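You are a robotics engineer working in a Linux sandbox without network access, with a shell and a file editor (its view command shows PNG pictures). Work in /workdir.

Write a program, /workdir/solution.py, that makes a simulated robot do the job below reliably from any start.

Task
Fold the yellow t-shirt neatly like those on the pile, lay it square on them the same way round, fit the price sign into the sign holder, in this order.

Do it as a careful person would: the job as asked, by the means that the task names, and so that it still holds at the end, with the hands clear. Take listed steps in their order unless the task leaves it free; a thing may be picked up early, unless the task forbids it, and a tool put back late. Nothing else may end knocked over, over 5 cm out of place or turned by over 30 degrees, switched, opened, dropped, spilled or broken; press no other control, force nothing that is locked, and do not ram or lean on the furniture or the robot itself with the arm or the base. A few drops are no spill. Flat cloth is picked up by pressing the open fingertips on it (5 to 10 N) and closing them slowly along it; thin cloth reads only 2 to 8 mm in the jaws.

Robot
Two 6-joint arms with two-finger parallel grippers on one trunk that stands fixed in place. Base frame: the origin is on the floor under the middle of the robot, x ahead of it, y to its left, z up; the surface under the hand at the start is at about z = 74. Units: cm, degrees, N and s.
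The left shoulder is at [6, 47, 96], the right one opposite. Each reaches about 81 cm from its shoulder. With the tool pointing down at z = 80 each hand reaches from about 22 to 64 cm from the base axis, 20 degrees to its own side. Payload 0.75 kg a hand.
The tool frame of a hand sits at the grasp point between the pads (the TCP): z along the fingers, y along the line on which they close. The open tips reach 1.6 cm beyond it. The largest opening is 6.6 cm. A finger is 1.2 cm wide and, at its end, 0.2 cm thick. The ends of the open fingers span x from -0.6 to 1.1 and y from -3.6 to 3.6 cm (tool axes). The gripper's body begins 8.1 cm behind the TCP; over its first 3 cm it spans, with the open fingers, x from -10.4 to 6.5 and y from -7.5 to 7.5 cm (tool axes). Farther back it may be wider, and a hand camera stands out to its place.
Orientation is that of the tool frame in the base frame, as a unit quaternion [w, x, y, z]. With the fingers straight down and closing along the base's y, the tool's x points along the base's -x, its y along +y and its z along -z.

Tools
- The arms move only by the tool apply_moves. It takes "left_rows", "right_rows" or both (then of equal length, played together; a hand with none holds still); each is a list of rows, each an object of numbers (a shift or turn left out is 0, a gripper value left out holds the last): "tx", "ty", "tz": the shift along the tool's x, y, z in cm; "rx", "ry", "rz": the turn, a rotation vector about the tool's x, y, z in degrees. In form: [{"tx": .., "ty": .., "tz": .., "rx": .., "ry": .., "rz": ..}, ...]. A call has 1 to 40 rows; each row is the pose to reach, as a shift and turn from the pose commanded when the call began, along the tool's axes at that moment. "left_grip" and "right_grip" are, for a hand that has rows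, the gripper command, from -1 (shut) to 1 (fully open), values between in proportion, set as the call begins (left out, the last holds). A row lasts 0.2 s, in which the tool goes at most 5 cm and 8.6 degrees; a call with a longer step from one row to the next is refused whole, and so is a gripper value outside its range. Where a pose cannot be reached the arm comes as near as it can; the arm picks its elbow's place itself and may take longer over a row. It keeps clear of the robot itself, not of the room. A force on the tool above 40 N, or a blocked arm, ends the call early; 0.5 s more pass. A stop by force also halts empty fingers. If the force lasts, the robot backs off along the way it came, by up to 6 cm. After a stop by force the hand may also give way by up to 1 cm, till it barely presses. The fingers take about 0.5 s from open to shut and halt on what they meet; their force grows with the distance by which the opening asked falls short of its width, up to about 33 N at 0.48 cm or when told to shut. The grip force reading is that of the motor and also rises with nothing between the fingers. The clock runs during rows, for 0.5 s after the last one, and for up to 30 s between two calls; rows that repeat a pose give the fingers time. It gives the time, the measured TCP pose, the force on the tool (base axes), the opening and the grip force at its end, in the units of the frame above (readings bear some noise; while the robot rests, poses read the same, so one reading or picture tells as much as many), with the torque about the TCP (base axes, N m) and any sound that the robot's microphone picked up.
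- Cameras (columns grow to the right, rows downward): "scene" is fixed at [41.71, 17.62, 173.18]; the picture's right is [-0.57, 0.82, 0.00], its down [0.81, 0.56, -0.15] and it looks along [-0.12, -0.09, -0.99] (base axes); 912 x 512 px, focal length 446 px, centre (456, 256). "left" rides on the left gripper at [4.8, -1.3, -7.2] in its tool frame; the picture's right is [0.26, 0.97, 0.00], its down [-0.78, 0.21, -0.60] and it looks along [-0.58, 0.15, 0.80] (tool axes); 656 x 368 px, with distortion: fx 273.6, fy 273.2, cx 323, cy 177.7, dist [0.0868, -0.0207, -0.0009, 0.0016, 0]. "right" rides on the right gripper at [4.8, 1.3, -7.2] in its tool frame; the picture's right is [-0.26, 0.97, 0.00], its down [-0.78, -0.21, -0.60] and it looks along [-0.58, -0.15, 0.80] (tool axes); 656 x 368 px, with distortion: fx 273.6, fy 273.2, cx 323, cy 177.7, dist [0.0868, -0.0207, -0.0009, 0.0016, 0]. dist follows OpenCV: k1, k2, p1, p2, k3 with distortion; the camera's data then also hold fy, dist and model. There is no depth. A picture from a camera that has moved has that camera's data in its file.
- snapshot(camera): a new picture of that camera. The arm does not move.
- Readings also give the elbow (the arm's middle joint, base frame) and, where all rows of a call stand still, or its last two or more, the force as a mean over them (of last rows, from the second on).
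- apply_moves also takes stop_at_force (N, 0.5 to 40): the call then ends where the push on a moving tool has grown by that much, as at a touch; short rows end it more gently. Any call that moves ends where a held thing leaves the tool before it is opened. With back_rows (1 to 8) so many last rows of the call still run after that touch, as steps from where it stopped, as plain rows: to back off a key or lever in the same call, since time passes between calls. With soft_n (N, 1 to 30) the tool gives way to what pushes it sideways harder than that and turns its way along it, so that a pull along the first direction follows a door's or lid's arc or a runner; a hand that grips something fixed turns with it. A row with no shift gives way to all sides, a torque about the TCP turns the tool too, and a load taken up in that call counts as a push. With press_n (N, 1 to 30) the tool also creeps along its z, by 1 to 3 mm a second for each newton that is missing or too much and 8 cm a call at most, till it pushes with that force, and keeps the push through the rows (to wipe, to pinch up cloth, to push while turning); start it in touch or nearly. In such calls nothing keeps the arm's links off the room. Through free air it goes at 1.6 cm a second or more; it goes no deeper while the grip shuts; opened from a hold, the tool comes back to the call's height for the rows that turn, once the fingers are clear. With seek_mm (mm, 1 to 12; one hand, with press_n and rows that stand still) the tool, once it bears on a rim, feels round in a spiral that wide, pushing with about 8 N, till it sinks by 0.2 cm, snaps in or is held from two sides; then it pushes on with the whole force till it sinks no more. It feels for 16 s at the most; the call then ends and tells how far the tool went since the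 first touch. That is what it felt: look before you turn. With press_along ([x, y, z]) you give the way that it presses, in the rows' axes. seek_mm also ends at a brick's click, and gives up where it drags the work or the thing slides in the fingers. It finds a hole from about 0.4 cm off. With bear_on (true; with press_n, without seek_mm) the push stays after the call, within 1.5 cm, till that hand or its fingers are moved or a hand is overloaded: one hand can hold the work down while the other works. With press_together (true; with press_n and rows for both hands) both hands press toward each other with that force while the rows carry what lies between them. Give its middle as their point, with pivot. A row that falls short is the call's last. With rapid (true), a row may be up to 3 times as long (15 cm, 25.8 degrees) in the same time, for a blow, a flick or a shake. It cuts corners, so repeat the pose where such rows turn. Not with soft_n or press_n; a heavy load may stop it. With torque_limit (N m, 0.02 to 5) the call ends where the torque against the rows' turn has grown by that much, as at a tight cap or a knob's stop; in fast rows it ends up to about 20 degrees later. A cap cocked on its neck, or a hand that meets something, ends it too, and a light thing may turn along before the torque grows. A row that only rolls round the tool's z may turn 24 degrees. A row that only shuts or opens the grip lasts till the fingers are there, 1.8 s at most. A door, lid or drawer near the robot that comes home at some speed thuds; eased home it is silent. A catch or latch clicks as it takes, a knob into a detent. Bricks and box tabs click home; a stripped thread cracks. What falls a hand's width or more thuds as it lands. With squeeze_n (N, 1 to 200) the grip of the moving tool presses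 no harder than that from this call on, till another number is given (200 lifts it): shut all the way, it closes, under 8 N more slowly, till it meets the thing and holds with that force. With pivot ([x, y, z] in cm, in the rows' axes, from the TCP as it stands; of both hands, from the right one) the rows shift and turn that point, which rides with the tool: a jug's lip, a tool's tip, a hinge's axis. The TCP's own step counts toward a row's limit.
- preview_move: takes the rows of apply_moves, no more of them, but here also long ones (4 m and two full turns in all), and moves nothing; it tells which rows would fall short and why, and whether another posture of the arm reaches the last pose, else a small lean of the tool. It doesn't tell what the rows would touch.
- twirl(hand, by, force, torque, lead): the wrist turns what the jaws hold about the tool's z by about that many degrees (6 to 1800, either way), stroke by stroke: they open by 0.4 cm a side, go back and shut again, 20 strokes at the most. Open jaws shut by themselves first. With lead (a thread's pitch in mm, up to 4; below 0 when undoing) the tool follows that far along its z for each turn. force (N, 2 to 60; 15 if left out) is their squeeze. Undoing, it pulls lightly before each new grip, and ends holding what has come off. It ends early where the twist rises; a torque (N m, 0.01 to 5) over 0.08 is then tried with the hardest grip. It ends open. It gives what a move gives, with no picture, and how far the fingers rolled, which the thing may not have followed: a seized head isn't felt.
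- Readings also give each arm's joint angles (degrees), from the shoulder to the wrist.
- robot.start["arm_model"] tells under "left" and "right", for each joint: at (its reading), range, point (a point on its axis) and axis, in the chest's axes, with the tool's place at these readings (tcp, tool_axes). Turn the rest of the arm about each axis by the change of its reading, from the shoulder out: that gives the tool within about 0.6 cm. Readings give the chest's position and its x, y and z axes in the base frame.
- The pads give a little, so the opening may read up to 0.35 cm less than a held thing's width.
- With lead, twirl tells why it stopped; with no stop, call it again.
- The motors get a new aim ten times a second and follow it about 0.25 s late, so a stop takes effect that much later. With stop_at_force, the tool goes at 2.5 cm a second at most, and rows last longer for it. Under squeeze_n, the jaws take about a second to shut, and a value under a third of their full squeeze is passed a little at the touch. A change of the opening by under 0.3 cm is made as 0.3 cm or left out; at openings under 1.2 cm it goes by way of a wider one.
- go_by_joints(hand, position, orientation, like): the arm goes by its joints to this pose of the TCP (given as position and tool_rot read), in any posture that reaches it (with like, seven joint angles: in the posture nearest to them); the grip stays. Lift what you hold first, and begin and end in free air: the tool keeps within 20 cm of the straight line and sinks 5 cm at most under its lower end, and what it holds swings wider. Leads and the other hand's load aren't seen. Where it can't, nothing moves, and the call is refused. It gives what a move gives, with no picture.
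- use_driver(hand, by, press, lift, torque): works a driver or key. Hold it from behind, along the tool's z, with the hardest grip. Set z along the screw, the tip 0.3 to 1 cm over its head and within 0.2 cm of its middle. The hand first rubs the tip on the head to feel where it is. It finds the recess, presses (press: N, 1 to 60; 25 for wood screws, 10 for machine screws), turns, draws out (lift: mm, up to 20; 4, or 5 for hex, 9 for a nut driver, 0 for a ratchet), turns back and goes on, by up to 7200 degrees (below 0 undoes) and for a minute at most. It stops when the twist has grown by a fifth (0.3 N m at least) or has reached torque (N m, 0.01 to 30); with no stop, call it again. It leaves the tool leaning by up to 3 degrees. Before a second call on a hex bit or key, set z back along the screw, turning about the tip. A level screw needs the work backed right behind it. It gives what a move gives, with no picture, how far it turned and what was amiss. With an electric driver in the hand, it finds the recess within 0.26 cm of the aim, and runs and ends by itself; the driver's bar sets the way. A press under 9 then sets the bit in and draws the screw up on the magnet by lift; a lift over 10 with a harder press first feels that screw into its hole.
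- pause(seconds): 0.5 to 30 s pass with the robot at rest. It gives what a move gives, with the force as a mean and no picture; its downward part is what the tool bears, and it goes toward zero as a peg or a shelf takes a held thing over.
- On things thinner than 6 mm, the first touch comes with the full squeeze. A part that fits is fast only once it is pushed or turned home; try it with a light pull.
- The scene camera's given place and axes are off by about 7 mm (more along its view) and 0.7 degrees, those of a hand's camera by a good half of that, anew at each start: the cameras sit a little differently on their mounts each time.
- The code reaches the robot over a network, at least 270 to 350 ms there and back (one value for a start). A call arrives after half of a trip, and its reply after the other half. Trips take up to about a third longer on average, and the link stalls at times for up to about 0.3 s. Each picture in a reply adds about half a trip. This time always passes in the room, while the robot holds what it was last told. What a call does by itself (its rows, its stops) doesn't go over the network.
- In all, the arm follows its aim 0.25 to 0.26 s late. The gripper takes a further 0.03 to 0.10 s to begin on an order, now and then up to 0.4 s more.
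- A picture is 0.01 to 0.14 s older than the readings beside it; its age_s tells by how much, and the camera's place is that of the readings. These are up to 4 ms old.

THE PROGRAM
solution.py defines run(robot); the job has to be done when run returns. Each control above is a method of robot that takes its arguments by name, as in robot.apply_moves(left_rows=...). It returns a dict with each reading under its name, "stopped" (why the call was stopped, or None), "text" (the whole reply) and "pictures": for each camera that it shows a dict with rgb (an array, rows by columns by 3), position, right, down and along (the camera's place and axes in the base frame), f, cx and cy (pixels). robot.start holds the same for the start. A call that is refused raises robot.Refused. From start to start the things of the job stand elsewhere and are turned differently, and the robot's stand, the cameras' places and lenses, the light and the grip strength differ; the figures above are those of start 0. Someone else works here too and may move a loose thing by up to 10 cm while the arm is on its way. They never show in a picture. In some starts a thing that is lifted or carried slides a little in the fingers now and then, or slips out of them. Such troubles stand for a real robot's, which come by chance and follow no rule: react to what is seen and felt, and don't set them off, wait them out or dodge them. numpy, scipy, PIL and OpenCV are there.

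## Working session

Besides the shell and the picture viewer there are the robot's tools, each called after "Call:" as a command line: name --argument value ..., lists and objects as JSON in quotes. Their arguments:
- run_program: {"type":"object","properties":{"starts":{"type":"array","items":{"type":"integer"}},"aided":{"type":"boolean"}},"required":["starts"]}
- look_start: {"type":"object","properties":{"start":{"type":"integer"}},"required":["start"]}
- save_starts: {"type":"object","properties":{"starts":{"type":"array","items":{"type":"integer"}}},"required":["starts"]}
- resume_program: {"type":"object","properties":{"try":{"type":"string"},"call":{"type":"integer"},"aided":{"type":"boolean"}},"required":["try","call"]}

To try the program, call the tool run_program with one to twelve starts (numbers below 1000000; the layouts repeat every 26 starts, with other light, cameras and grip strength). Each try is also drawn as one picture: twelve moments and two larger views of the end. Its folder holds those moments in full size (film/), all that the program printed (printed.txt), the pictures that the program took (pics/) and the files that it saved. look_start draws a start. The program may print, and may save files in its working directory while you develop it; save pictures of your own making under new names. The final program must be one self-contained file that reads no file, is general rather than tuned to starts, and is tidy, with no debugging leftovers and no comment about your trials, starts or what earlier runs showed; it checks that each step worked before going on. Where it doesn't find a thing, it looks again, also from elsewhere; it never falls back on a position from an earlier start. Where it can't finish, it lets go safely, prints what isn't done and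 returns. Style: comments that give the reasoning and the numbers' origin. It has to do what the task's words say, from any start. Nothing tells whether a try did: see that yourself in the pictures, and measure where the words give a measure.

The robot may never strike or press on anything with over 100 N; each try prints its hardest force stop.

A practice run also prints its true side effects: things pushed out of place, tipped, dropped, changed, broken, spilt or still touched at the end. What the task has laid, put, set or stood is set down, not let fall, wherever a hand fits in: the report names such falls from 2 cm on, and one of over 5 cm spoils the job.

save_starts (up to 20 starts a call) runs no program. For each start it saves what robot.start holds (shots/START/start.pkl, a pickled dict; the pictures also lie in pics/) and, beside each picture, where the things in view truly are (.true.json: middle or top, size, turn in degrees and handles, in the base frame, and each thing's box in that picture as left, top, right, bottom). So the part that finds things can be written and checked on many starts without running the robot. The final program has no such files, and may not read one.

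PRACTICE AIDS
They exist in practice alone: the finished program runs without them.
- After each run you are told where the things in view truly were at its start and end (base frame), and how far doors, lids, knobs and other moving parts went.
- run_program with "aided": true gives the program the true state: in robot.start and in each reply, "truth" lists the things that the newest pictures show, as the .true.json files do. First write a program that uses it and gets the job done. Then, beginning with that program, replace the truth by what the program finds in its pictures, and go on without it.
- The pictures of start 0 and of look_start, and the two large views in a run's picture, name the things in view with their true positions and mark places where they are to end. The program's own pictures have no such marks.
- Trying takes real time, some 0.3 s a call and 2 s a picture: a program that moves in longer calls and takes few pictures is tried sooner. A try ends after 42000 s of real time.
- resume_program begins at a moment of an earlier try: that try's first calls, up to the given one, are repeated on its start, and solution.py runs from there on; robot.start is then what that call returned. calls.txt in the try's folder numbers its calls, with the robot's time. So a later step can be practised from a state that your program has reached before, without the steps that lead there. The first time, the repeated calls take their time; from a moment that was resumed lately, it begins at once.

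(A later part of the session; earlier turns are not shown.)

```bash
cd /workdir; cat src/p1.py src/p2.py
```

```text
"""Fold the yellow t-shirt, lay it on the pile, then fit the price sign into its holder.

Units are cm, degrees and N, in the base frame. A "heading" is an angle about the vertical,
0 being straight ahead.
"""
import copy
from typing import NamedTuple

import cv2
import numpy as np
from scipy import ndimage
from scipy.optimize import least_squares, minimize
from scipy.spatial.transform import Rotation as Rot

TABLE = 74.0
HANDS = ("left", "right")
SHOULDER = {"left": np.array([6.0, 47.0, 96.0]), "right": np.array([6.0, -47.0, 96.0])}
UP = np.array([0.0, 0.0, 1.0])
TIP = 1.6                       # the fingertips' reach beyond the TCP

# Sizes of the things, as measured on them.
PILE_LONG, PILE_WIDE, PILE_TOP = 22.9, 18.9, 78.2
STACK_TOP = 81.5                # with the folded shirt on it
SIGN_WIDE, SIGN_THICK, SIGN_HIGH = 5.0, 1.2, 5.0
HOLDER_LONG, HOLDER_WIDE, HOLDER_TOP = 8.1, 4.3, 76.0
SLOT_FLOOR = 74.6
MAY_STAY = (3.6, 22.0)          # a pile moved and turned by less is safely within 5 cm and 30 degrees

# The shirt is doubled across first, on the pile. Both long folds then come from one move: it hangs
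# from its right crease and is laid on the pile again with a turn of direction at the left crease.
HALF = 22.2                     # from the hem to the pinches that leave the hem level with the shoulders
NECK = 21.8                     # from the cross fold to the neck then
SEAM = 13.8                     # from the middle to the pinches at the side seams
SLEEVE = 22.3                   # from the middle to the pinches at the sleeves' ends
SPREAD_FROM = (-1.0, -2.5)      # the hands' line, about the hem: it lands that much ahead and to the left
CREASE = 8.4                    # from the middle to the long folds, which bulge by 1 cm more
NEAR_PINCH, FAR_PINCH = 2.0, 19.8   # from the cross fold to the left and the right hand's pinch
TRAIL = 25.5                    # the doubled shirt is laid over this way, so that it trails flat
DOUBLED = (-11.2, CREASE - 4.7)  # its fold's middle on the pile: both pinches have the pile under them


class Trouble(Exception):
    """A step did not work; the message says what was seen or felt."""


# ---------------------------------------------------------------- geometry

def vec(*values):
    return np.array(values, float)


def at(point, z):
    """The point moved to height z."""
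    return vec(point[0], point[1], z)


def unit(v):
    return v / np.linalg.norm(v)


def way(heading):
    angle = np.radians(heading)
    return np.stack([np.cos(angle), np.sin(angle), 0 * angle], -1)


def heading_of(v):
    return np.degrees(np.arctan2(v[..., 1], v[..., 0]))


def wrap(angle):
    return (angle + 180) % 360 - 180


def nearest_turn(angle, target, period=180):
    """The angle, plus whole periods, that is nearest to the target."""
    return angle + period * round((target - angle) / period)


def ramp(x, zero, one):
    return np.clip((x - zero) / (one - zero), 0, 1)


def combinations(*ranges):
    return np.stack(np.meshgrid(*ranges, indexing="ij"), -1).reshape(-1, len(ranges)).astype(float)


class Place:
    """A point on the table with a heading: the frame in which a flat thing is described."""

    def __init__(self, origin, heading):
        self.origin, self.heading = at(origin, 0), float(heading)
        self.ahead, self.left = way(heading), way(heading + 90)

    def __call__(self, ahead, left=0.0, z=0.0):
        return self.origin + self.ahead * ahead + self.left * left + UP * z

    def to_base(self, points):
        return self.origin + points @ np.array([self.ahead, self.left, UP])

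    def to_own(self, points):
        return (points - self.origin) @ np.array([self.ahead, self.left, UP]).T

    def gap(self, other):
        """How far another place is from this one, and by how much it is turned."""
        return np.linalg.norm(other.origin - self.origin), abs(wrap(other.heading - self.heading))

    def near(self, other, cm, degrees):
        return bool(np.all(np.array(self.gap(other)) <= (cm, degrees)))

    def outside(self, points, long, wide):
        """How far points lie outside a rectangle about the origin; negative within it."""
        own = np.abs(self.to_own(points))
        return np.maximum(own[..., 0] - long / 2, own[..., 1] - wide / 2)


# ---------------------------------------------------------------- arms

UPPER_ARM, FOREARM, HAND = 30.59, 30.0, 20.0      # from the robot's arm model


def aim(heading, tilt=0.0):
    """The tool pointing down, then tipped toward the heading; its jaws close level, across it."""
    z = way(heading) * np.sin(np.radians(tilt)) - UP * np.cos(np.radians(tilt))
    y = way(heading + 90)
    return Rot.from_matrix(np.stack([np.cross(y, z), y, z], 1))


def bearing(hand, point):
    return heading_of(point - SHOULDER[hand])


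def distance(hand, points):
    return np.linalg.norm((points - SHOULDER[hand])[..., :2], axis=-1)


def reach(z, tilt=None):
    """How far from its shoulder a hand gets at height z, with that tilt or else with the best.

    The shoulder's stop leaves the elbow 30.23 out and at z = 100.65 at the lowest.
    """
    if tilt is None:
        return 30.23 + np.sqrt(np.maximum((FOREARM + HAND) ** 2 - (z - 100.65) ** 2, 0))
    t = np.radians(tilt)
    return 30.23 + HAND * np.sin(t) + np.sqrt(np.maximum(FOREARM ** 2 - (z + HAND * np.cos(t) - 100.65) ** 2, 0))


def forearm(hand, point, turn):
    """For a pose of the tool: the reach to spare (cm) and the direction of the forearm."""
    wrist = point - HAND * turn.apply(UP) - SHOULDER[hand]
    out, span = np.hypot(*wrist[:2]), np.linalg.norm(wrist)
    rise = np.arctan2(wrist[2], out)
    straight = UPPER_ARM + FOREARM
    spare = straight - span if rise > np.radians(8.75) else FOREARM - np.hypot(out - 30.23, wrist[2] - 4.65)
    span = min(span, straight - 0.01)
    rise += np.arccos((UPPER_ARM ** 2 + span ** 2 - FOREARM ** 2) / (2 * UPPER_ARM * span))
    return spare, unit(wrist - UPPER_ARM * (unit(at(wrist, 0)) * np.cos(rise) + UP * np.sin(rise)))


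def posture(hand, point, turn):
    """The reach to spare (cm) and the bend of the wrist (degrees, below 0 if bent upward)."""
    spare, direction = forearm(hand, point, turn)
    along = turn.apply(UP)
    bend = np.degrees(np.arccos(np.clip(direction @ along, -1, 1)))
    return spare, np.copysign(bend, np.cross(direction, along) @ way(bearing(hand, point) + 90))


def swung(pose, pivot, axis, angle):
    turn = Rot.from_rotvec(axis * angle, degrees=True)
    return pivot + turn.apply(pose[0] - pivot), turn * pose[1]


def rolled(hand, pose, angle):
    """The pose after a turn of the forearm about its length."""
    return swung(pose, pose[0] - HAND * pose[1].apply(UP), forearm(hand, *pose)[1], angle)


def true_pose(hand, read, errors):
    """Where a tool is that is read at a pose, given the errors (waist, forearm, x, y) of its arm."""
    point, turn = swung(rolled(hand, read, errors[1]), SHOULDER[hand], UP, errors[0])
    return point + at(errors[2:], 0), turn


def read_pose(hand, true, errors):
    return rolled(hand, swung((true[0] - at(errors[2:], 0), true[1]), SHOULDER[hand], UP, -errors[0]), -errors[1])


def leaned(hand, point, turn, spare=1.2, wish=0.0):
    """The pose, with the tool tipped away from the shoulder enough to reach the point, and on
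    to the lean wished for, as long as the wrist stays bent: a straight one may roll the forearm over."""
    axis = way(bearing(hand, point) - 90)
    for lean in np.arange(0, 125, 1.5):
        option = Rot.from_rotvec(axis * lean, degrees=True) * turn
        room, bend = posture(hand, point, option)
        if bend < 15 or (bend < 114 and room >= spare and lean >= wish):     # the wrist's stop is at 126
            break
    return point, option


def radial(hand, point, tilt=0.0, twist=0.0):
    """The easiest pose at a point: the tool in the arm's own plane, twisted about its length."""
    return leaned(hand, point, aim(bearing(hand, point) + twist), wish=tilt)


def carrying(hand, point, tilt=0.0, twist=0.0):
    """A pose for carrying cloth, aimed higher by the sag of the arm: 2 cm when it is stretched."""
    out = distance(hand, point)
    point = point + UP * 2 * ramp(out, 50, 78)
    point = point - way(bearing(hand, point)) * max(out - reach(point[2]) + 1, 0)
    return radial(hand, point, tilt, np.clip(twist, -160, 160))


def touching(point, heading, tilt):
    """The pose in which both fingertips rest on a surface at that point."""
    turn = aim(heading, tilt)
    return point - TIP * turn.apply(UP) + UP * 0.5 * np.sin(np.radians(tilt)), turn


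def level(hand, point, heading, least=0.0):
    """Heading and tilt for fingertips resting at a point, as near as can be to the heading wished
    for or its opposite. Beyond 50 degrees of tilt the hand's camera would touch the surface."""
    outward, options = bearing(hand, point), []
    for heading in np.linspace(nearest_turn(heading, outward), outward, 9):
        for tilt in np.arange(least, 48, 2.5):
            spare, bend = posture(hand, *touching(point, heading, tilt))
            if spare >= 1 and abs(bend) > 12:
                return heading, tilt
            options.append((spare, heading, tilt))
    return max(options)[1:]


def between(hand, a, b, share):
    """A pose on the way from a to b. Lean and twist are blended as seen from the arm's plane,
    for a nearly straight wrist that has to lean sideways makes the forearm roll over."""
    def parts(point, turn):
        own = Rot.from_euler("z", -bearing(hand, point), degrees=True) * turn * aim(0).inv()
        x, y, z = own.apply(UP)
        lean = vec(-y, x, 0) * np.arccos(np.clip(z, -1, 1)) / max(np.hypot(x, y), 1e-9)
        return lean + UP * (Rot.from_rotvec(lean).inv() * own).as_rotvec()[2]

    point = a[0] + (b[0] - a[0]) * share
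    mixed = parts(*a) * (1 - share) + parts(*b) * share
    return point, (Rot.from_euler("z", bearing(hand, point), degrees=True) * Rot.from_rotvec(at(mixed, 0))
                   * Rot.from_rotvec(UP * mixed[2]) * aim(0))


class Arms:
    """Moves the hands through poses (point, rotation) given in the base frame."""

    def __init__(self, robot):
        self.robot, self.reply = robot, robot.start
        self.errors = {hand: np.zeros(4) for hand in HANDS}
        self.aimed = {hand: self.pose(hand) for hand in HANDS}

    def reading(self, hand):
        w, x, y, z = self.reply[hand + "_tool_rot"]
        return np.array(self.reply[hand + "_position"], float), Rot.from_quat([x, y, z, w])

    def pose(self, hand):
        return true_pose(hand, self.reading(hand), self.errors[hand])

    def told(self, hand, pose):
        return read_pose(hand, pose, self.errors[hand])

    def set_errors(self, hand, errors):
        self.aimed[hand] = true_pose(hand, self.told(hand, self.aimed[hand]), errors)
        self.errors[hand] = errors

    def tip(self, hand):
        point, turn = self.pose(hand)
        return point + TIP * turn.apply(UP)

    def lag(self, hand):
        """Where the hand is, less where it is told to be: the soft joints trail and sag."""
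        return self.pose(hand)[0] - self.aimed[hand][0]

    def opening(self, hand):
        return self.reply[hand + "_opening"]

    def play(self, rows, jaws=None, **options):
        """One row for each pose, jaws being openings in cm. True if all rows ran to their end."""
        for first in range(0, len(next(iter(rows.values()))), 40):
            call = {hand + "_grip": float(np.clip(width / 3.3 - 1, -1, 1)) for hand, width in (jaws or {}).items()}
            for hand, poses in rows.items():
                origin, axes = self.told(hand, self.aimed[hand])
                steps = [[*axes.inv().apply(point - origin), *(axes.inv() * turn).as_rotvec(degrees=True)]
                         for point, turn in (self.told(hand, pose) for pose in poses[first:first + 40])]
                call[hand + "_rows"] = [dict(zip(("tx", "ty", "tz", "rx", "ry", "rz"), np.round(step, 3).tolist()))
                                        for step in steps]
            self.reply = self.robot.apply_moves(**call, **options)
            cut = bool(self.reply["stopped"]) or "out of reach" in self.reply["text"]
            for hand, poses in rows.items():
                self.aimed[hand] = poses[first:first + 40][-1]
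            self.note(rows)  #DEV
            for hand in rows:
                if cut or "press_n" in options or "soft_n" in options:
                    self.aimed[hand] = self.pose(hand)
            if cut:
                return False
        return True

    def cut_up(self, routes, step, keep_in_reach):
        rows = {hand: [] for hand in routes}
        last = dict(self.aimed)
        for goals in zip(*routes.values()):
            goals = dict(zip(routes, goals))
            # A row may turn by 8.6 degrees at most.
            count = max(max(np.linalg.norm(point - last[hand][0]) / step,
                            np.degrees((last[hand][1].inv() * turn).magnitude()) / 7.5)
                        for hand, (point, turn) in goals.items())
            count = max(1, int(np.ceil(count - 1e-6)))
            for hand, goal in goals.items():
                for i in range(1, count):
                    pose = between(hand, last[hand], goal, i / count)
                    short = keep_in_reach and posture(hand, *pose)[0] < 0.8
                    rows[hand].append(leaned(hand, *pose, spare=0.8) if short else pose)
                rows[hand].append(goal)
            last.update(goals)
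        return rows

    def move(self, routes, jaws=None, step=4.5, hold=0, stops=0, **options):
        """Take each hand along its list of poses, in rows of that step, then hold for some rows.

        A call ends at a row that falls short, so the rest is sent again. After a stop that is
        done only so many times, at half the speed.
        """
        routes = self.cut_up(routes, step, True)
        for attempt in range(5):
            rows = self.cut_up(routes, step, False)
            if self.play({hand: poses + poses[-1:] * hold for hand, poses in rows.items()}, jaws, **options):
                return True
            misses = sum(np.linalg.norm([point - self.pose(hand)[0] for point, _ in poses], axis=1)
                         for hand, poses in routes.items())
            rest = misses.argmin() + 2
            if self.reply["stopped"]:
                stops, step = stops - 1, step / 2
            if stops < 0 or rest >= len(misses):
                break
            routes = {hand: poses[rest:] for hand, poses in routes.items()}
            for hand, poses in routes.items():
                if attempt and f"{hand} hand out of reach" in self.reply["text"] and poses[0][0][2] > 87:
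                    self.jump(hand, poses[0])
        return False

    def go(self, hand, *poses, jaws=None, **options):
        return self.move({hand: poses}, None if jaws is None else {hand: jaws}, **options)

    def settle(self, hand, pose, tries=3, **options):
        """Go to a pose, then aim past it by as much as the hand trails."""
        self.go(hand, pose, **options)
        for _ in range(tries):
            miss = pose[0] - self.pose(hand)[0]
            if np.linalg.norm(miss) < 0.15:
                break
            self.go(hand, (self.aimed[hand][0] + 0.8 * miss, pose[1]), hold=1)

    def touch_down(self, poses, jaws):
        """Bring the open fingertips from above to where they just touch, at these poses."""
        self.move({hand: [leaned(hand, point + UP * height, turn, 0.6) for height in (7, 2.4)]
                   for hand, (point, turn) in poses.items()}, jaws)
        self.move({hand: [(point - at(self.lag(hand), -0.3), turn)] for hand, (point, turn) in poses.items()}, step=0.8)

    def lift(self, hands, height, **options):
        return self.move({hand: [leaned(hand, self.aimed[hand][0] + UP * height, self.aimed[hand][1])] for hand in hands}, **options)

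    def set_jaws(self, jaws, **options):
        return self.play({hand: [self.aimed[hand]] for hand in jaws}, jaws, **options)

    def pressing(self, hand, force):
        """The options for a call that presses straight down."""
        return {"press_n": force, "press_along": self.aimed[hand][1].inv().apply(-UP).tolist()}

    def press(self, hand, force):
        """Press straight down, till the hand sinks no more."""
        for _ in range(3):
            before = self.pose(hand)[0][2]
            self.play({hand: [self.aimed[hand]] * 5}, **self.pressing(hand, force))
            if before - self.pose(hand)[0][2] < 0.9:
                return

    def jump(self, hand, pose):
        """Go by the joints, elbow up and forearm unrolled; this also frees a locked, straight arm."""
        point, turn = self.told(hand, pose)
        x, y, z, w = turn.as_quat().tolist()
        waist = bearing(hand, pose[0]) * (1 if hand == "right" else -1)
        try:
            self.reply = self.robot.go_by_joints(hand=hand, position=point.tolist(), orientation=[w, x, y, z],
                                                 like=[float(waist), 0, 0, 90, 0, float(posture(hand, *pose)[1]), 0])
        except self.robot.Refused:
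            self.play(self.cut_up(self.cut_up({hand: [pose]}, 4.5, True), 4.5, False))
            return
        self.aimed[hand] = self.pose(hand) if self.reply["stopped"] else pose
        self.note([hand])  #DEV

    def park(self, hands=HANDS):
        """Lift the hands and swing them out to the sides, out of the scene camera's view."""
        lifts = {hand: [leaned(hand, at(self.aimed[hand][0], max(self.aimed[hand][0][2], 96)), self.aimed[hand][1])]
                 for hand in hands if self.pose(hand)[0][2] < 95}
        if lifts:
            self.move(lifts)
        for hand in hands:
            pose = radial(hand, SHOULDER[hand] + way(30 if hand == "left" else -30) * 30 + UP * 14)
            if np.linalg.norm(self.pose(hand)[0] - pose[0]) > 5:
                self.jump(hand, pose)
```

```bash
cd /workdir; cat src/p5.py | head -290
```

```text
# ---------------------------------------------------------------- the job

SIDES = {"left": 1, "right": -1}
HELD = 0.08                     # cloth in the jaws reads 0.12 cm or more, empty jaws 0.05 at most


class Grip(NamedTuple):
    """A pinch of cloth: where, the hand's heading, the jaws' opening, the way to more cloth,
    the least tilt of the hand, and its roll, which lowers the finger on its right."""
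    spot: np.ndarray
    heading: float
    jaws: float
    inward: np.ndarray
    tilt: float = 0.0
    roll: float = 0.0


class Job:
    def __init__(self, robot):
        self.robot, self.arms = robot, Arms(robot)
        self.camera_error = ()
        self.room = self.home = self.last_view = None
        self.heap_moved = False
        self.taken_at = {}          # for each hand that holds something, the pose it took it in

    # ------------------------------------------------------------ looking

    def picture(self, camera):
        return self.robot.snapshot(camera=camera)["pictures"][camera]

    def scene(self):
        return View(self.picture("scene"), *self.camera_error)

    def hand_view(self, hand):
        picture = self.picture(hand)
        (read, read_turn), (true, true_turn) = self.arms.reading(hand), self.arms.pose(hand)
        turn, lens = true_turn * read_turn.inv(), np.array(picture["position"]) - read
        return View(picture, true + turn.apply(lens) - read - lens, turn)

    def views(self, *spots):
        """The scene with the hands out of it; then, if more is asked for, each spot from a hand."""
        self.arms.park()
        self.last_view = self.scene()
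        yield self.last_view
        for spot in spots:
            hand = min(HANDS, key=lambda hand: distance(hand, spot))
            # The camera sees past the fingers best some 20 cm ahead of a hand held this high.
            out = way(bearing(hand, spot)) * max(distance(hand, spot) - 20, 24)
            self.arms.go(hand, radial(hand, at(SHOULDER[hand] + out, 112), 10), jaws=6.6, hold=2)
            view = self.hand_view(hand)
            self.arms.park()
            yield view

    def search(self, finder, *spots):
        return next((found for found in map(finder, self.views(*spots)) if found is not None), None)

    def find(self, what, finder, *spots):
        found = self.search(finder, *spots)
        if found is None:
            raise Trouble(f"the {what} is not to be seen")
        return found

    def disturbed(self):
        """Whether there now is cloth where the last look showed bare table: someone has moved it."""
        bare = ndimage.binary_erosion(Chart.of(self.last_view, "table", TABLE) > 0.5, iterations=3)
        view = self.scene()
        # The darkest sides of the arms may take on any hue.
        area = np.sum(bare & (Chart.of(view, "cloth", TABLE) > 0.5) & (Chart.of(view, "light", TABLE) > -0.5)) * Chart.STEP ** 2
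        log('DISTURBED', area)  #DEV
        return area > 12

    def calibrate(self):
        """Show the shut fingertips to the scene camera, to make arms and camera agree."""
        arms, picture = self.arms, self.picture("scene")
        empty, sightings = View(picture), []
        # Wrists bent down and up by turns, which tells the forearm's error from the waist's.
        for count, (z, dx, dy, least) in enumerate([(104, 8, 10, 30), (104, -4, 10, 30), (94, -4, 10, 85), (94, 8, 10, 85),
                                                    (98, 2, 14, 85), (108, 2, 7, 60)]):
            if count >= 4 and all(sum(seen[0] == hand for seen in sightings) >= 3 for hand in HANDS):
                break
            axis = empty.axes[2]
            middle = np.clip(empty.position + axis * (z - empty.position[2]) / axis[2], (36, -6, z), (46, 12, z))
            poses = {}
            for hand, side in SIDES.items():
                point = middle + vec(dx, dy * side, 0)
                # Seen from less than 60 degrees off its length, the gripper hides its fingertips.
                tilts = [tilt for tilt in range(least, 90, 5)
                         if aim(bearing(hand, point), tilt).apply(UP) @ unit(point - empty.position) < 0.5]
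                poses[hand] = leaned(hand, point, aim(bearing(hand, point), min(tilts, default=90)))
            arms.move({hand: [pose] for hand, pose in poses.items()}, dict.fromkeys(HANDS, 0), hold=2)
            view = self.scene()
            for hand in HANDS:
                point, turn = arms.reading(hand)
                tip = point + TIP * turn.apply(UP)
                offset = fingertip_offset(view, empty, tip, turn.apply(UP))
                if offset is not None:
                    sightings.append((hand, (point, turn), view.project(tip + offset)))
        self.camera_error, errors = fit_errors(picture, sightings)
        log('CAL', len(sightings), self.camera_error[0], self.camera_error[1].as_rotvec(degrees=True), *errors.values())  #DEV
        for hand in HANDS:
            arms.set_errors(hand, errors[hand])

    def survey(self):
        """Find the holder, the sign and the pile, and map the table."""
        self.arms.park()
        self.calibrate()
        ahead = [vec(x, y, 0) for x in (40, 60) for y in (-15, 15)]
        holder = self.find("sign holder", find_holder, *ahead)
        sign = self.find("sign", lambda view: find_sign(view, holder), holder(-10), holder(-10, -12), holder(10))
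        self.home = self.find("pile", find_pile, *ahead[::-1])
        self.room = Room(self.last_view, holder, sign, self.home)
        log('SURVEY', holder, sign, self.home, 'edge', self.room.edge)  #DEV

    def check_things(self):
        """Note where pile and sign are in the last view, in case someone has moved them."""
        room, view = self.room, self.last_view
        room.sign, pile = find_sign(view, room.holder) or room.sign, find_pile(view, room.pile)
        if pile and not pile.near(room.pile, 1.5, 8):
            log('PILE MOVED', room.pile, pile)  #DEV
            self.home = Place(self.home.origin + pile.origin - room.pile.origin,
                              self.home.heading + pile.heading - room.pile.heading)
            room.pile = pile

    def hover(self, points):
        """Bring the hands over these points. False if things were moved since the last look."""
        self.arms.move({hand: [radial(hand, at(point, 93))] for hand, point in points.items()})
        return not self.disturbed()

    def look_again(self):
        next(self.views())
        self.check_things()

    # ------------------------------------------------------------ the pile

    def drag(self, hand, start, shift, turn, jaws):
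        """Press the open fingertips on something and draw it along by friction, turning it."""
        arms, heading = self.arms, bearing(hand, start + shift / 2)
        shift = shift + 0.6 * unit(shift)         # the soft arm ends about that short
        steps = [(start + shift * share, heading + turn * (share - 0.5)) for share in np.linspace(0, 1, 7)]
        tilt = next((tilt for tilt in range(10, 47, 3) if all(posture(hand, *touching(*step, tilt))[0] > 1 for step in steps)), 47)
        poses = [touching(*step, tilt) for step in steps]
        arms.touch_down({hand: poses[0]}, {hand: jaws})
        arms.press(hand, 8)
        off = arms.aimed[hand][0] - poses[0][0]
        arms.go(hand, *[(point + off, rotation) for point, rotation in poses[1:]], step=1, hold=1, **arms.pressing(hand, 8))
        arms.lift([hand], 8)

    def bring_pile(self):
        """Draw the pile to where both hands reach it."""
        room = self.room
        for count in range(5):
            _, stroke = room.plan(self.home)
            log('PLAN', _, stroke)  #DEV
            if stroke is None:
                return
            if self.hover({stroke.hand: stroke.start}):
                self.drag(stroke.hand, at(stroke.start, PILE_TOP), stroke.shift, stroke.pile.heading - room.pile.heading, 6.6)
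                room.pile = self.find("pile", lambda view: find_pile(view, stroke.pile), stroke.pile.origin)
                log('PILE want', stroke.pile, 'got', room.pile, room.lay_cost(room.pile.origin, room.pile.heading))  #DEV
                if room.lay_cost(room.pile.origin, room.pile.heading) < 2.5 + 1.5 * count and room.return_cost(self.home) < 10:
                    return
            else:
                self.look_again()
        # Stretched arms still lay the shirt well up to a cost of about 20.
        if room.lay_cost(room.pile.origin, room.pile.heading) > 25:
            raise Trouble("the pile does not come within reach")

    def push_pile(self):
        """Push the pile homeward by its lowest shirt; pressing on top would only shift the new one."""
        arms, room = self.arms, self.room
        if self.home.near(room.pile, *MAY_STAY) or room.push_home(self.home) is None:
            return
        rim = room.pile.to_base(Likeness.POINTS)
        stack = self.find("pile", lambda view: Likeness(view, room.pile) if view.sees(rim).mean() > 0.55 else None, room.pile.origin)
        for _ in range(8):
            stroke = None if self.home.near(room.pile, *MAY_STAY) else room.push_home(self.home)
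            if stroke is None:
                break
            log('PUSH', stroke)  #DEV
            hand, along = stroke.hand, unit(stroke.shift)
            length = np.linalg.norm(stroke.shift) + 0.5      # the soft arm ends about that short
            points = [at(stroke.start + along * s, TABLE + 1.3) for s in (*np.linspace(-RUN_UP, length, 5), length - 2.5)]
            poses = [touching(point, *level(hand, point, stroke.heading, 25)) for point in points]
            if self.hover({hand: points[0]}):
                arms.go(hand, leaned(hand, poses[0][0] + UP * 9, poses[0][1]), jaws=0)
                arms.go(hand, (poses[0][0] + UP * 7 - at(arms.lag(hand), 0), poses[0][1]))
                arms.go(hand, (arms.aimed[hand][0] - UP * 7, poses[0][1]), step=2)
                lag = arms.lag(hand)
                arms.go(hand, *[(point - lag, turn) for point, turn in poses], step=1)
                arms.lift([hand], 10)
            room.pile = self.find("pile", lambda view: stack.find(view, stroke.pile), stroke.pile.origin)
            log('PILE want', stroke.pile, 'got', room.pile, 'home', self.home)  #DEV

    def return_pile(self):
        self.push_pile()
        if not self.home.near(self.room.pile, 4.5, 28):
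            raise Trouble("the pile cannot be pushed home")

    # ------------------------------------------------------------ the shirt

    def find_shirt(self):
        """The points that the loose shirt covers, from a view that shows all of it."""
        def whole(view):
            cloth = loose_cloth(view, self.room.pile)
            return cloth if cloth is not None and whole_in_view(view, cloth) else None

        self.look_again()
        part = loose_cloth(self.last_view, self.room.pile)
        if part is not None and whole_in_view(self.last_view, part):
            return part
        spots = [] if part is None else [part.mean(0)]
        return self.find("shirt", whole, *spots, vec(52, 35, 0), vec(42, 22, 0), vec(60, 20, 0))

    def slide_heap(self, middle, spots, goal):
        """Slide the heap by its top till the right sleeve's spot is at the goal, the other left of it."""
        arms = self.arms
        turn = Rot.from_euler("z", wrap(80 - heading_of(spots["left"] - spots["right"])), degrees=True)
        point, lean = radial("left", at(middle, TABLE + 2.6))
        arms.go("left", (point + UP * 6, lean), (point, lean), jaws=6.6, step=3)
        arms.set_jaws({"left": 0})
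        end = leaned("left", at(goal + turn.apply(middle - spots["right"]), TABLE + 3.5), turn * aim(bearing("left", point)))
        for _ in range(3):                        # the loose folds give, which the robot reports as a loss
            if arms.go("left", end, step=3):
                break
        arms.set_jaws({"left": 4.3})
        arms.lift(["left"], 14)

    def tow(self, spot, goal):
        """Draw a sleeve's end over the table with the left hand."""
        self.pinch({"left": Grip(spot, bearing("left", spot), 4, -way(bearing("left", spot)))})
        turn = self.arms.aimed["left"][1]
        self.carry({"left": [leaned("left", at(point, TABLE + 3.5), turn) for point in (spot, goal)]}, step=2)
        self.release(["left"], 3)

    def place_heap(self, pile):
        """Get the heap clear of a pile at that place, and both sleeves' ends within reach. Gives these."""
        for count in range(5):
            cloth = self.find_shirt()
            # As first found, the right cuff stands open, and its top seems to stick out farthest.
            room, (right, left) = self.room.with_things(pile=pile), sleeve_ends(cloth, 0 if self.heap_moved else -25)
            # A fold of the heap lies on the left sleeve, from 2 cm behind its end on.
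            ends = Place(left, heading_of(left - right) - 90)
            spots = {"right": right + 1.5 * ends.left, "left": ends(0.5, -1.2)}
            spare, goal = min(room.pinch_room(hand, spot) for hand, spot in spots.items()), room.heap_place()
            miss = np.linalg.norm(spots["right"] - goal)
            log('HEAP', len(cloth) / 16, cloth.mean(0), *spots.values(), spare, room.to_pile(cloth).min(), goal)  #DEV
            spots = self.cheat(spots, cloth)  #DEV
            if (spare > -0.7 * count and room.to_pile(cloth).min() > -count) or miss < 2:
                return spots
            if self.heap_moved and room.pinch_room("left", spots["right"]) > -2 and miss < 16:
                if self.hover({"left": spots["right"]}):
                    self.tow(spots["right"], goal)
            elif self.hover({"left": cloth.mean(0)}):
                self.slide_heap(cloth.mean(0), spots, goal)
                self.heap_moved = True
        raise Trouble("the shirt's sleeves do not come within reach")

    def pinch(self, grips):
        """Press the open fingertips on the cloth and shut them along it, hand after hand.
        Gives the headings that the hands came to have."""
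        arms, headings = self.arms, {}
        for _ in range(3):
            poses = {}
            for hand, grip in grips.items():
                spot = at(grip.spot, self.room.height(grip.spot) + 0.3)
                headings[hand], tilt = level(hand, spot, grip.heading, grip.tilt)
                poses[hand] = swung(touching(spot, headings[hand], tilt), spot, way(headings[hand]), grip.roll)
            arms.touch_down(poses, {hand: grip.jaws for hand, grip in grips.items()})
            for hand in grips:
                arms.press(hand, 6)
                arms.set_jaws({hand: 1.3}, **arms.pressing(hand, 6))
                self.shut_on_cloth(hand)
            self.taken_at.update(poses)
            # After a miss the fingers try again farther in.
            grips = {hand: grip._replace(spot=grip.spot + 1.2 * grip.inward)
                     for hand, grip in grips.items() if arms.opening(hand) < HELD}
            if not grips:
                return headings
            arms.set_jaws({hand: grip.jaws for hand, grip in grips.items()})
        raise Trouble("the fingers get no hold of the cloth")

    def shut_on_cloth(self, hand):
        """Jaws that meet cloth slowly halt at a few newtons; eased and shut anew, they grip fully."""
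        arms = self.arms
        point, turn = arms.aimed[hand]
        arms.play({hand: [(point - 0.3 * UP, turn)]}, {hand: 0})
        out = [(arms.opening(hand), arms.reply[hand + "_grip_force"])]  #DEV
        for ease in (0.1, 0.1, 0.3):
```

```bash
cd /workdir; cat src/p5.py | tail -n +291; cat src/dev.py
```

```text
            if arms.reply[hand + "_grip_force"] > 14:
                break
            arms.set_jaws({hand: arms.opening(hand) + ease})
            arms.set_jaws({hand: 0})
            out.append((arms.opening(hand), arms.reply[hand + "_grip_force"]))  #DEV
        log('GRIP', hand, out)  #DEV

    def check_hold(self, hands=HANDS):
        if any(self.arms.opening(hand) < HELD for hand in hands):
            raise Trouble("the shirt slipped from the fingers")

    def carry(self, routes, **options):
        """Move the hands with the cloth in them."""
        self.arms.move(routes, stops=1, **options)
        self.check_hold(routes)
        # The soft arms trail by up to 5 cm.
        if any(np.linalg.norm(self.arms.pose(hand)[0] - poses[-1][0]) > 7 for hand, poses in routes.items()):
            raise Trouble("the arms do not get through with the shirt")

    def lead(self, stages, pose):
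        """Carry cloth through stages, each a point for each hand's fingertips. What a hand misses
        at one stage is made up for at the next, so that both keep level with each other."""
        arms, extra = self.arms, dict.fromkeys(HANDS, 0)
        for stage in stages:
            self.carry({hand: [pose(hand, point + extra[hand])] for hand, point in stage.items()}, step=2.5)
            extra = {hand: np.clip(extra[hand] + point - arms.tip(hand), -3.5, 3.5) for hand, point in stage.items()}
            log('   miss', *[arms.tip(hand) - point for hand, point in stage.items()])  #DEV
            self.peek()  #DEV

    def release(self, hands, jaws):
        self.arms.set_jaws(dict.fromkeys(hands, jaws))
        self.arms.lift(hands, 9, step=3)
        self.taken_at.clear()

    def leave_fold(self, outward):
        """Let go of a fold so that the open fingers stroke it flat as they leave it."""
        arms = self.arms
        arms.set_jaws(dict.fromkeys(HANDS, 2.5))
        arms.move({hand: [(point + 3.5 * outward + 0.9 * UP, turn)] for hand, (point, turn) in arms.aimed.items()}, step=1.5)
        self.release(HANDS, 2.5)

    def let_go(self):
        """Put whatever is held back where it was taken, and clear the hands."""
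        arms = self.arms
        held = {hand: pose for hand, pose in self.taken_at.items()
                if arms.opening(hand) > HELD and arms.reply[hand + "_grip_force"] > 2}
        if held:
            arms.move({hand: [leaned(hand, at(point, max(arms.pose(hand)[0][2], point[2] + 5)), turn)]
                       for hand, (point, turn) in held.items()}, step=3)
            arms.move({hand: [(point + UP, turn)] for hand, (point, turn) in held.items()}, step=2, stop_at_force=15)
            self.release(list(held), 6.6)
        arms.park()

    def lift_heap(self):
        """Take the heap by both sleeves' ends, and draw them out of it."""
        for _ in range(4):
            spots = self.place_heap(self.room.pile)
            if self.hover(spots):
                break
        across = unit(spots["left"] - spots["right"])
        self.pinch({hand: Grip(spots[hand], heading_of(across), 4, -0.6 * side * across) for hand, side in SIDES.items()})
        # The heap's bulk lies on the shoulders, and would wrap round them if they were lifted
        # straight up. Drawn ahead, low and taut, they come out from under it. The right hand has
        # to clear the pile.
        line = Place(spots["left"], -12)
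        span = np.linalg.norm(spots["left"] - spots["right"])
        self.carry({"left": [carrying("left", line(ahead, 0, z), 15) for ahead, z in ((1, 79), (8, 82), (18, 88), (18, 96))],
                    "right": [carrying("right", line(ahead, -width, z), 15)
                              for ahead, width, z in ((1, span, 87), (8, span / 2 + 18, 89), (18, 42, 91), (18, 43, 96))]}, step=3)

    def lift_sleeves(self, hem):
        """Take the shirt up again by its sleeves, where they were laid. Gives half the hands' span."""
        room, spots = self.room, {}
        for hand, side in SIDES.items():
            sleeve = hem.to_base(combinations(np.arange(23, 35, 0.5), SPREAD_FROM[1] + side * np.arange(14, SLEEVE - 0.5, 0.5), [TABLE]))

            def end(view):
                # Well within the cloth, as far out as there is room for a pinch, and near the hands' line.
                solid = np.all([view.sample("cloth", sleeve + way(heading)) > 0.5 for heading in range(0, 360, 60)], 0)
                points = sleeve[solid & (room.pinch_room(hand, sleeve) > -2)]
                own = hem.to_own(points)
                return points[(side * own[:, 1] - 0.2 * np.abs(own[:, 0] - 28.5)).argmax()] if len(points) > 8 else None

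            spots[hand] = self.find(f"shirt's {hand} sleeve", end, sleeve.mean(0))
        log('SLEEVES', *[hem.to_own(spot) for spot in spots.values()])  #DEV
        self.hover(spots)
        self.pinch({hand: Grip(spots[hand], hem.heading + 90, 4, -0.6 * side * hem.left) for hand, side in SIDES.items()})
        self.carry({hand: [carrying(hand, at(spot, 96), 15)] for hand, spot in spots.items()}, step=3)
        return np.linalg.norm(spots["left"] - spots["right"]) / 2

    def shake_out(self, hem, half_span):
        """Shake the shirt out as it hangs by its sleeves, and lay it down face up, its hem there."""
        arms, room, middle = self.arms, self.room, Place(hem(*SPREAD_FROM), hem.heading)

        def routes(*path):
            points = {hand: [middle(ahead, half_span * side, z) for ahead, z in path] for hand, side in SIDES.items()}
            return {hand: [carrying(hand, at(point, max(point[2], room.height(point, 3) + 4)), 15) for point in points[hand]]
                    for hand in HANDS}

        self.carry(routes((12, 117)))
        arms.play(routes(*[(ahead, 117) for ahead in (16, 18, 14, 9, 6, 10, 15, 18, 14, 10, 7, 5, 4, 3)]), rapid=True)
        self.carry(routes((0, 115)), hold=5)
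        # The hem hangs 26 to 33 cm under the hands. It has to land early in either case, for cloth
        # that is still slack at the end falls back over the chest in a roll.
        self.carry(routes((-3, 109), (-1.5, 106), (1.5, 99.5), (9, 94), (26, 83), (29.5, 80)), step=3)
        self.release(HANDS, 4)

    def over_seams(self, line):
        """Bring the hands over the side seams of the shirt that should lie at about that line.
        Gives the line as it is seen; None if the shirt doesn't lie flat."""
        for _ in range(5):
            line = self.search(lambda view: find_flat(view, line), line(-10))
            if line is None:
                break
            self.check_things()
            spots = {hand: line(0, SEAM * side) for hand, side in SIDES.items()}
            beyond = distance("right", spots["right"]) - 70
            if beyond > 2:
                shift = -line.left * (beyond + 1)
                if self.hover({"left": spots["right"]}):
                    self.tow(spots["right"], spots["right"] + shift)
                    line = Place(line.origin + shift, line.heading)
            elif self.hover(spots):
                return line
        return None

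    def spread(self):
        """Spread the shirt out, anew if it doesn't come to lie flat. Gives the line for its cross fold."""
        self.lift_heap()
        _, hem = self.room.flat_place()
        log('FLAT PLAN', hem)  #DEV
        for count in range(3):
            self.shake_out(hem, self.lift_sleeves(hem) if count else SLEEVE)
            line = self.over_seams(Place(hem(HALF), hem.heading))
            if count < self.redo: continue  #DEV
            if line:
                return line
        raise Trouble("the shirt does not lie spread out")

    def double(self, line):
        """Lift the shirt by its side seams, at that line across it, and lay it down doubled."""
        room = self.room
        # The left hand creeps ahead by 0.5 cm as it presses.
        spots = {"left": line(-0.5, SEAM), "right": line(0, -SEAM)}
        headings = self.pinch({hand: Grip(spots[hand], line.heading + 90, 3.5, -side * line.left) for hand, side in SIDES.items()})
        fold = Place(room.pile(*DOUBLED), room.pile.heading)
        log('DOUBLED PLAN', fold, room.pile)  #DEV

        def pose(hand, point, place=fold):
            # The hands turn with the shirt, lest they curl its sides.
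            return carrying(hand, point, 35, headings[hand] + place.heading - line.heading - bearing(hand, point))

        def stages(place, *path):
            # The left side comes down beside the pile.
            return [{hand: place(along, SEAM * side, PILE_TOP + z - 2.5 * (hand == "left")) for hand, side in SIDES.items()}
                    for along, z in path]

        # Both halves must hang free, although a rising arm trails by 5 cm.
        self.carry({hand: [pose(hand, stage[hand], line) for stage in stages(line, (3, 11), (6, 34))] for hand in HANDS}, step=3.5)
        self.carry({hand: [pose(hand, point)] for hand, point in stages(fold, (TRAIL, 32))[0].items()}, step=3.5, hold=3)
        self.lead(stages(fold, (TRAIL, 26), (TRAIL, 20), (TRAIL - 6, 16), (12, 9.5), (5.5, 4), (3, 2.3), (0.8, 1.8)), pose)
        self.leave_fold(-fold.ahead)
        return fold

    def has_hem(self, fold):
        """Raise the right hand in an arc about the left one. If it holds the hem as well as the
        shoulder, that draws the hem's left corner in, and bare table shows where it lay."""
        arms = self.arms
        point, turn = arms.aimed["right"]
        corner = fold.to_base(combinations(np.arange(17, 25, 0.25), np.arange(9, 20, 0.25), [TABLE]))
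        corner = corner[self.last_view.sample("cloth", corner) > 0.5]
        self.carry({"right": [leaned("right", point + UP * z - fold.ahead * back, turn) for z, back in ((5, 0.5), (10, 2))]}, step=2.5)
        bared = np.sum(self.scene().sample("table", corner) > 0.5) / 16
        log('HEM', len(corner) / 16, bared, arms.opening("right"), arms.pose("right")[0] - point)  #DEV
        # Where the corner is out of view, the thickness tells: the shoulder alone reads 0.33 at most.
        if bared > 3 if len(corner) > 400 else arms.opening("right") > 0.35:
            return True
        self.carry({"right": [(point + UP * z - fold.ahead * back, turn) for z, back in ((4, 0.5), (0.6, 0))]}, step=2)
        return False

    def take_crease(self, fold):
        """Pinch the doubled shirt at both ends of its right crease. Gives the spots and the hands' headings."""
        arms, pile = self.arms, self.room.pile
        for _ in range(4):
            fold = self.search(lambda view: find_doubled(view, fold), fold(11))
            if fold is None:
                raise Trouble("the shirt does not lie neatly doubled")
            neck = Place(fold(NECK), fold.heading)
            neck = find_collar(self.last_view, neck, PILE_TOP + 1.4) or neck
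            # The left hand's fingers would slide off the pile's end.
            near = max(NEAR_PINCH, -9.7 - pile.to_own(fold.origin)[0])
            spots = {"right": neck(FAR_PINCH - NECK, -CREASE), "left": fold(near, -CREASE)}
            if self.hover(spots):
                break
        # The jaws close across the crease, which forms it. Fingers that both rest on the top sheets
        # leave the hem behind; so the right hand is turned and rolled till one bears on the hem.
        # The other one keeps 1 cm clear of the collar, which it would drag along.
        far = Grip(spots["right"], fold.heading + 33, 5.4, -fold.ahead, 35, 6)
        headings = self.pinch({"right": far, "left": Grip(spots["left"], fold.heading - 15, 4, fold.ahead, 45)})
        spots = {hand: arms.tip(hand) for hand in HANDS}
        log('HELD AT', *[fold.to_own(self.arms.tip(hand)) for hand in HANDS], *[pile.to_own(self.arms.tip(hand)) for hand in HANDS], headings)  #DEV
        for ahead, left in ((0.5, -0.5), (-0.9, -1), (1.2, -0.8)):
            if self.has_hem(fold):
                break
            arms.set_jaws({"right": far.jaws})
            headings.update(self.pinch({"right": far._replace(spot=far.spot + ahead * fold.ahead + left * fold.left)}))
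            spots["right"] = arms.tip("right")
        return spots, headings

    def lay(self, spots, headings, skews):
        """Hang the doubled shirt from its right crease and lay it on the pile in a Z."""
        pile = self.room.pile

        def pose(hand, point):
            # A hand that twisted would pleat the cloth.
            lean = Rot.from_rotvec(way(headings[hand] + skews[hand] - 90) * (35 if hand == "right" else 50), degrees=True)
            return leaned(hand, carrying(hand, point)[0], lean * aim(headings[hand]))

        def stages(*path):
            # The fold's end hangs lower than the collar's. The left hand makes up for that, which
            # swings the lower edge toward it; so both hands keep ahead while they are high.
            return [{hand: pile(pile.to_own(spots[hand])[0] + 1.8 * high, left + 0.4 * high * (hand == "left"),
                                PILE_TOP + z + 2.2 * high * (hand == "left")) for hand in HANDS}
                    for left, z in path for high in [ramp(z, 2, 10.8)]]

        self.carry({hand: [pose(hand, at(spots[hand], PILE_TOP + 13))] for hand in HANDS}, step=2.5, hold=1)
        self.carry({hand: [pose(hand, stage[hand]) for stage in stages((-1, 25), (-4.8, 40.5))] for hand in HANDS}, step=3.5, hold=2)
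        # The left sleeve and flap go down leftward, the front back over them, the right flap under it.
        self.lead(stages((-4.8, 36.5), (-4.8, 32), (-1.6, 27.6), (2.7, 23.3), (7.2, 18.8), (11.2, 13.8), (11.2, 13.8),
                         (8.3, 12.6), (4, 10), (-3.6, 5), (-6.3, 2.9), (-6.3, 2.9)), pose)

    def fold_shirt(self):
        room = self.room
        cost, stroke = room.plan(self.home)
        if room.with_things(sign=room.sign_aside()).plan(self.home)[0] < cost - 4:
            self.stand_sign(room.sign_aside(), self.pick_sign()[1])
            cost, stroke = room.plan(self.home)
        if stroke:
            self.place_heap(stroke.pile)
        self.bring_pile()
        self.finish(*self.take_crease(self.double(self.spread())))
        state(self, 'laid', room.pile)  #DEV
        self.inspect()  #DEV
        if not self.search(lambda view: packet_is_neat(view, room.pile) or None, room.pile.origin):
            raise Trouble("the shirt does not lie neatly folded and square on the pile")

import time, pickle, sys
_F=open('log.txt','w'); _T0=time.time(); _N=[0]
def log(*a): print(*[np.round(x,2) if isinstance(x,(np.ndarray,float)) else x for x in a],file=_F,flush=True)
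Place.__repr__=lambda s:'(%.1f %.1f h%.1f)'%(s.origin[0],s.origin[1],s.heading)
def _note(s,hands):
    L=s.reply; f=sys._getframe(1)
    while isinstance(f.f_locals.get('self'),Arms) and f.f_code.co_name not in('park',): f=f.f_back
    extra=[l[:150] for l in L['text'].split('\n') if l and not l.startswith(('clock','left_','right_','chest','stops so far')) and 'joints allow' not in l]
    log(f"[{_N[0]} {f.f_code.co_name} t={L['clock']} w={time.time()-_T0:.0f}]",' | '.join(f"{h[0]} {np.round(L[h+'_position'],1)} e{np.round(s.lag(h),1)} F{np.round(L[h+'_ft_force']).astype(int)} o{L[h+'_opening']} g{L[h+'_grip_force']} q{np.round(L[h+'_joint angles'][3:]).astype(int)}" for h in hands),extra or '')
Arms.note=_note
def balls(q): return np.array([(0,0,.8,q[0]),(0,0,-2,q[1]),(0,0,-5,q[2])]+[(0,y,-q[3],q[4]) for y in np.linspace(-q[5],q[5],5)]+[(-q[6],y,-q[7],q[8]) for y in(-1,1)]+[(-5,0,-11,q[9]),(q[10],0,-q[11],q[12])]+[(0,0,-z,q[13]) for z in(13,16,19,22)])
BS=[balls([.8,1.5,2.2,9.5,2,5.5,8.2,8.5,2.5,2,4.5,9,2,3.]),balls([0.8,1.2,2.1,8.4,1.5,5.1,8.4,11.,1.2,1.9,4.2,9.,1.7,4.9])]
def gap(a,b):
    return min((np.linalg.norm((a[0]+a[1].apply(B[:,:3]))[:,None]-(b[0]+b[1].apply(B[:,:3])),axis=-1)-B[:,3][:,None]-B[:,3]).min() for B in BS)
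_play=Arms.play
def play(self,rows,*a,**k):
    for h,p in rows.items():
        m=min(posture(h,*q)[0] for q in p)
        if m<0: log('   REACH',_N[0]+1,h,round(m,1))
    n=len(next(iter(rows.values()))); g=[gap(*[rows[h][i] if h in rows else self.aimed[h] for h in HANDS]) for i in range(0,n,2)]
    if min(g)<1: log('   GAP',_N[0]+1,round(min(g),1),int(np.argmin(g))*2,n)
    return _play(self,rows,*a,**k)
Arms.play=play
TRUTH={}
class Spy:
    def __init__(s,r): s.r=r; s.start=r.start; s.Refused=r.Refused; s.keep(r.start); s.saved=[]; s.last=r.start
    def keep(s,res):
        T={}
        for t in res.get('truth') or []: T.setdefault(t['name'],[]).append(t)
        TRUTH.update(T); return T
    def __getattr__(s,k):
        def f(**a):
            res=getattr(s.r,k)(**a); _N[0]+=1
            if 'left_position' in res: s.last=res
            if k=='snapshot':
                T=s.keep(res); s.saved.append({'n':_N[0],'camera':a['camera'],'truth':T,**{q:v for q,v in s.last.items() if q not in('pictures','truth','text')}}); pickle.dump(s.saved,open('snaps.pkl','wb'))
                log('  snap',_N[0],a['camera'],*([('own',t['own_corners'],t['neck'],t['top_z']) for t in T.get('yellow t-shirt',[])] if a['camera']=='scene' else [(t['centre'],t['yaw'],t['tilt']) for t in T.get('price sign',[])]),*[(t['centre'][:2],t['yaw']+90) for t in T.get('folded yellow t-shirt',[])])
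            return res
        return f
_run=run
def run(robot):
    try: main(Spy(robot))
    except Exception as e:
        import traceback; log(traceback.format_exc()); print('EXC',repr(e)[:200])
def cheat(self,spots,cloth):
    t=TRUTH.get('yellow t-shirt')
    if t:
        o=np.array(t[0]['own_corners'])*vec(1,1,0); log('TIPS %.1f %.1f'%(np.linalg.norm(spots['right']-o[2]),np.linalg.norm(spots['left']-o[3])))
    return spots
Job.cheat=cheat
def rel(P):
    t=TRUTH.get('yellow t-shirt')
    if not t: return
    t=t[0]; c=P.to_own(np.array(t['corners']))[:,:2]; c=c[np.argsort(np.arctan2(c[:,1],c[:,0]))]
    log('   REL',P.to_own(np.array(t['own_corners']+[t['neck']]))[:,:2].ravel().round(1).tolist(),c.ravel().round(1).tolist(),t['top_z'])
def state(j,tag,P=None):
    v=next(j.views()); log('STATE',tag,TRUTH.get('yellow t-shirt',[0])[0])
    if P: rel(P)
    return v
```

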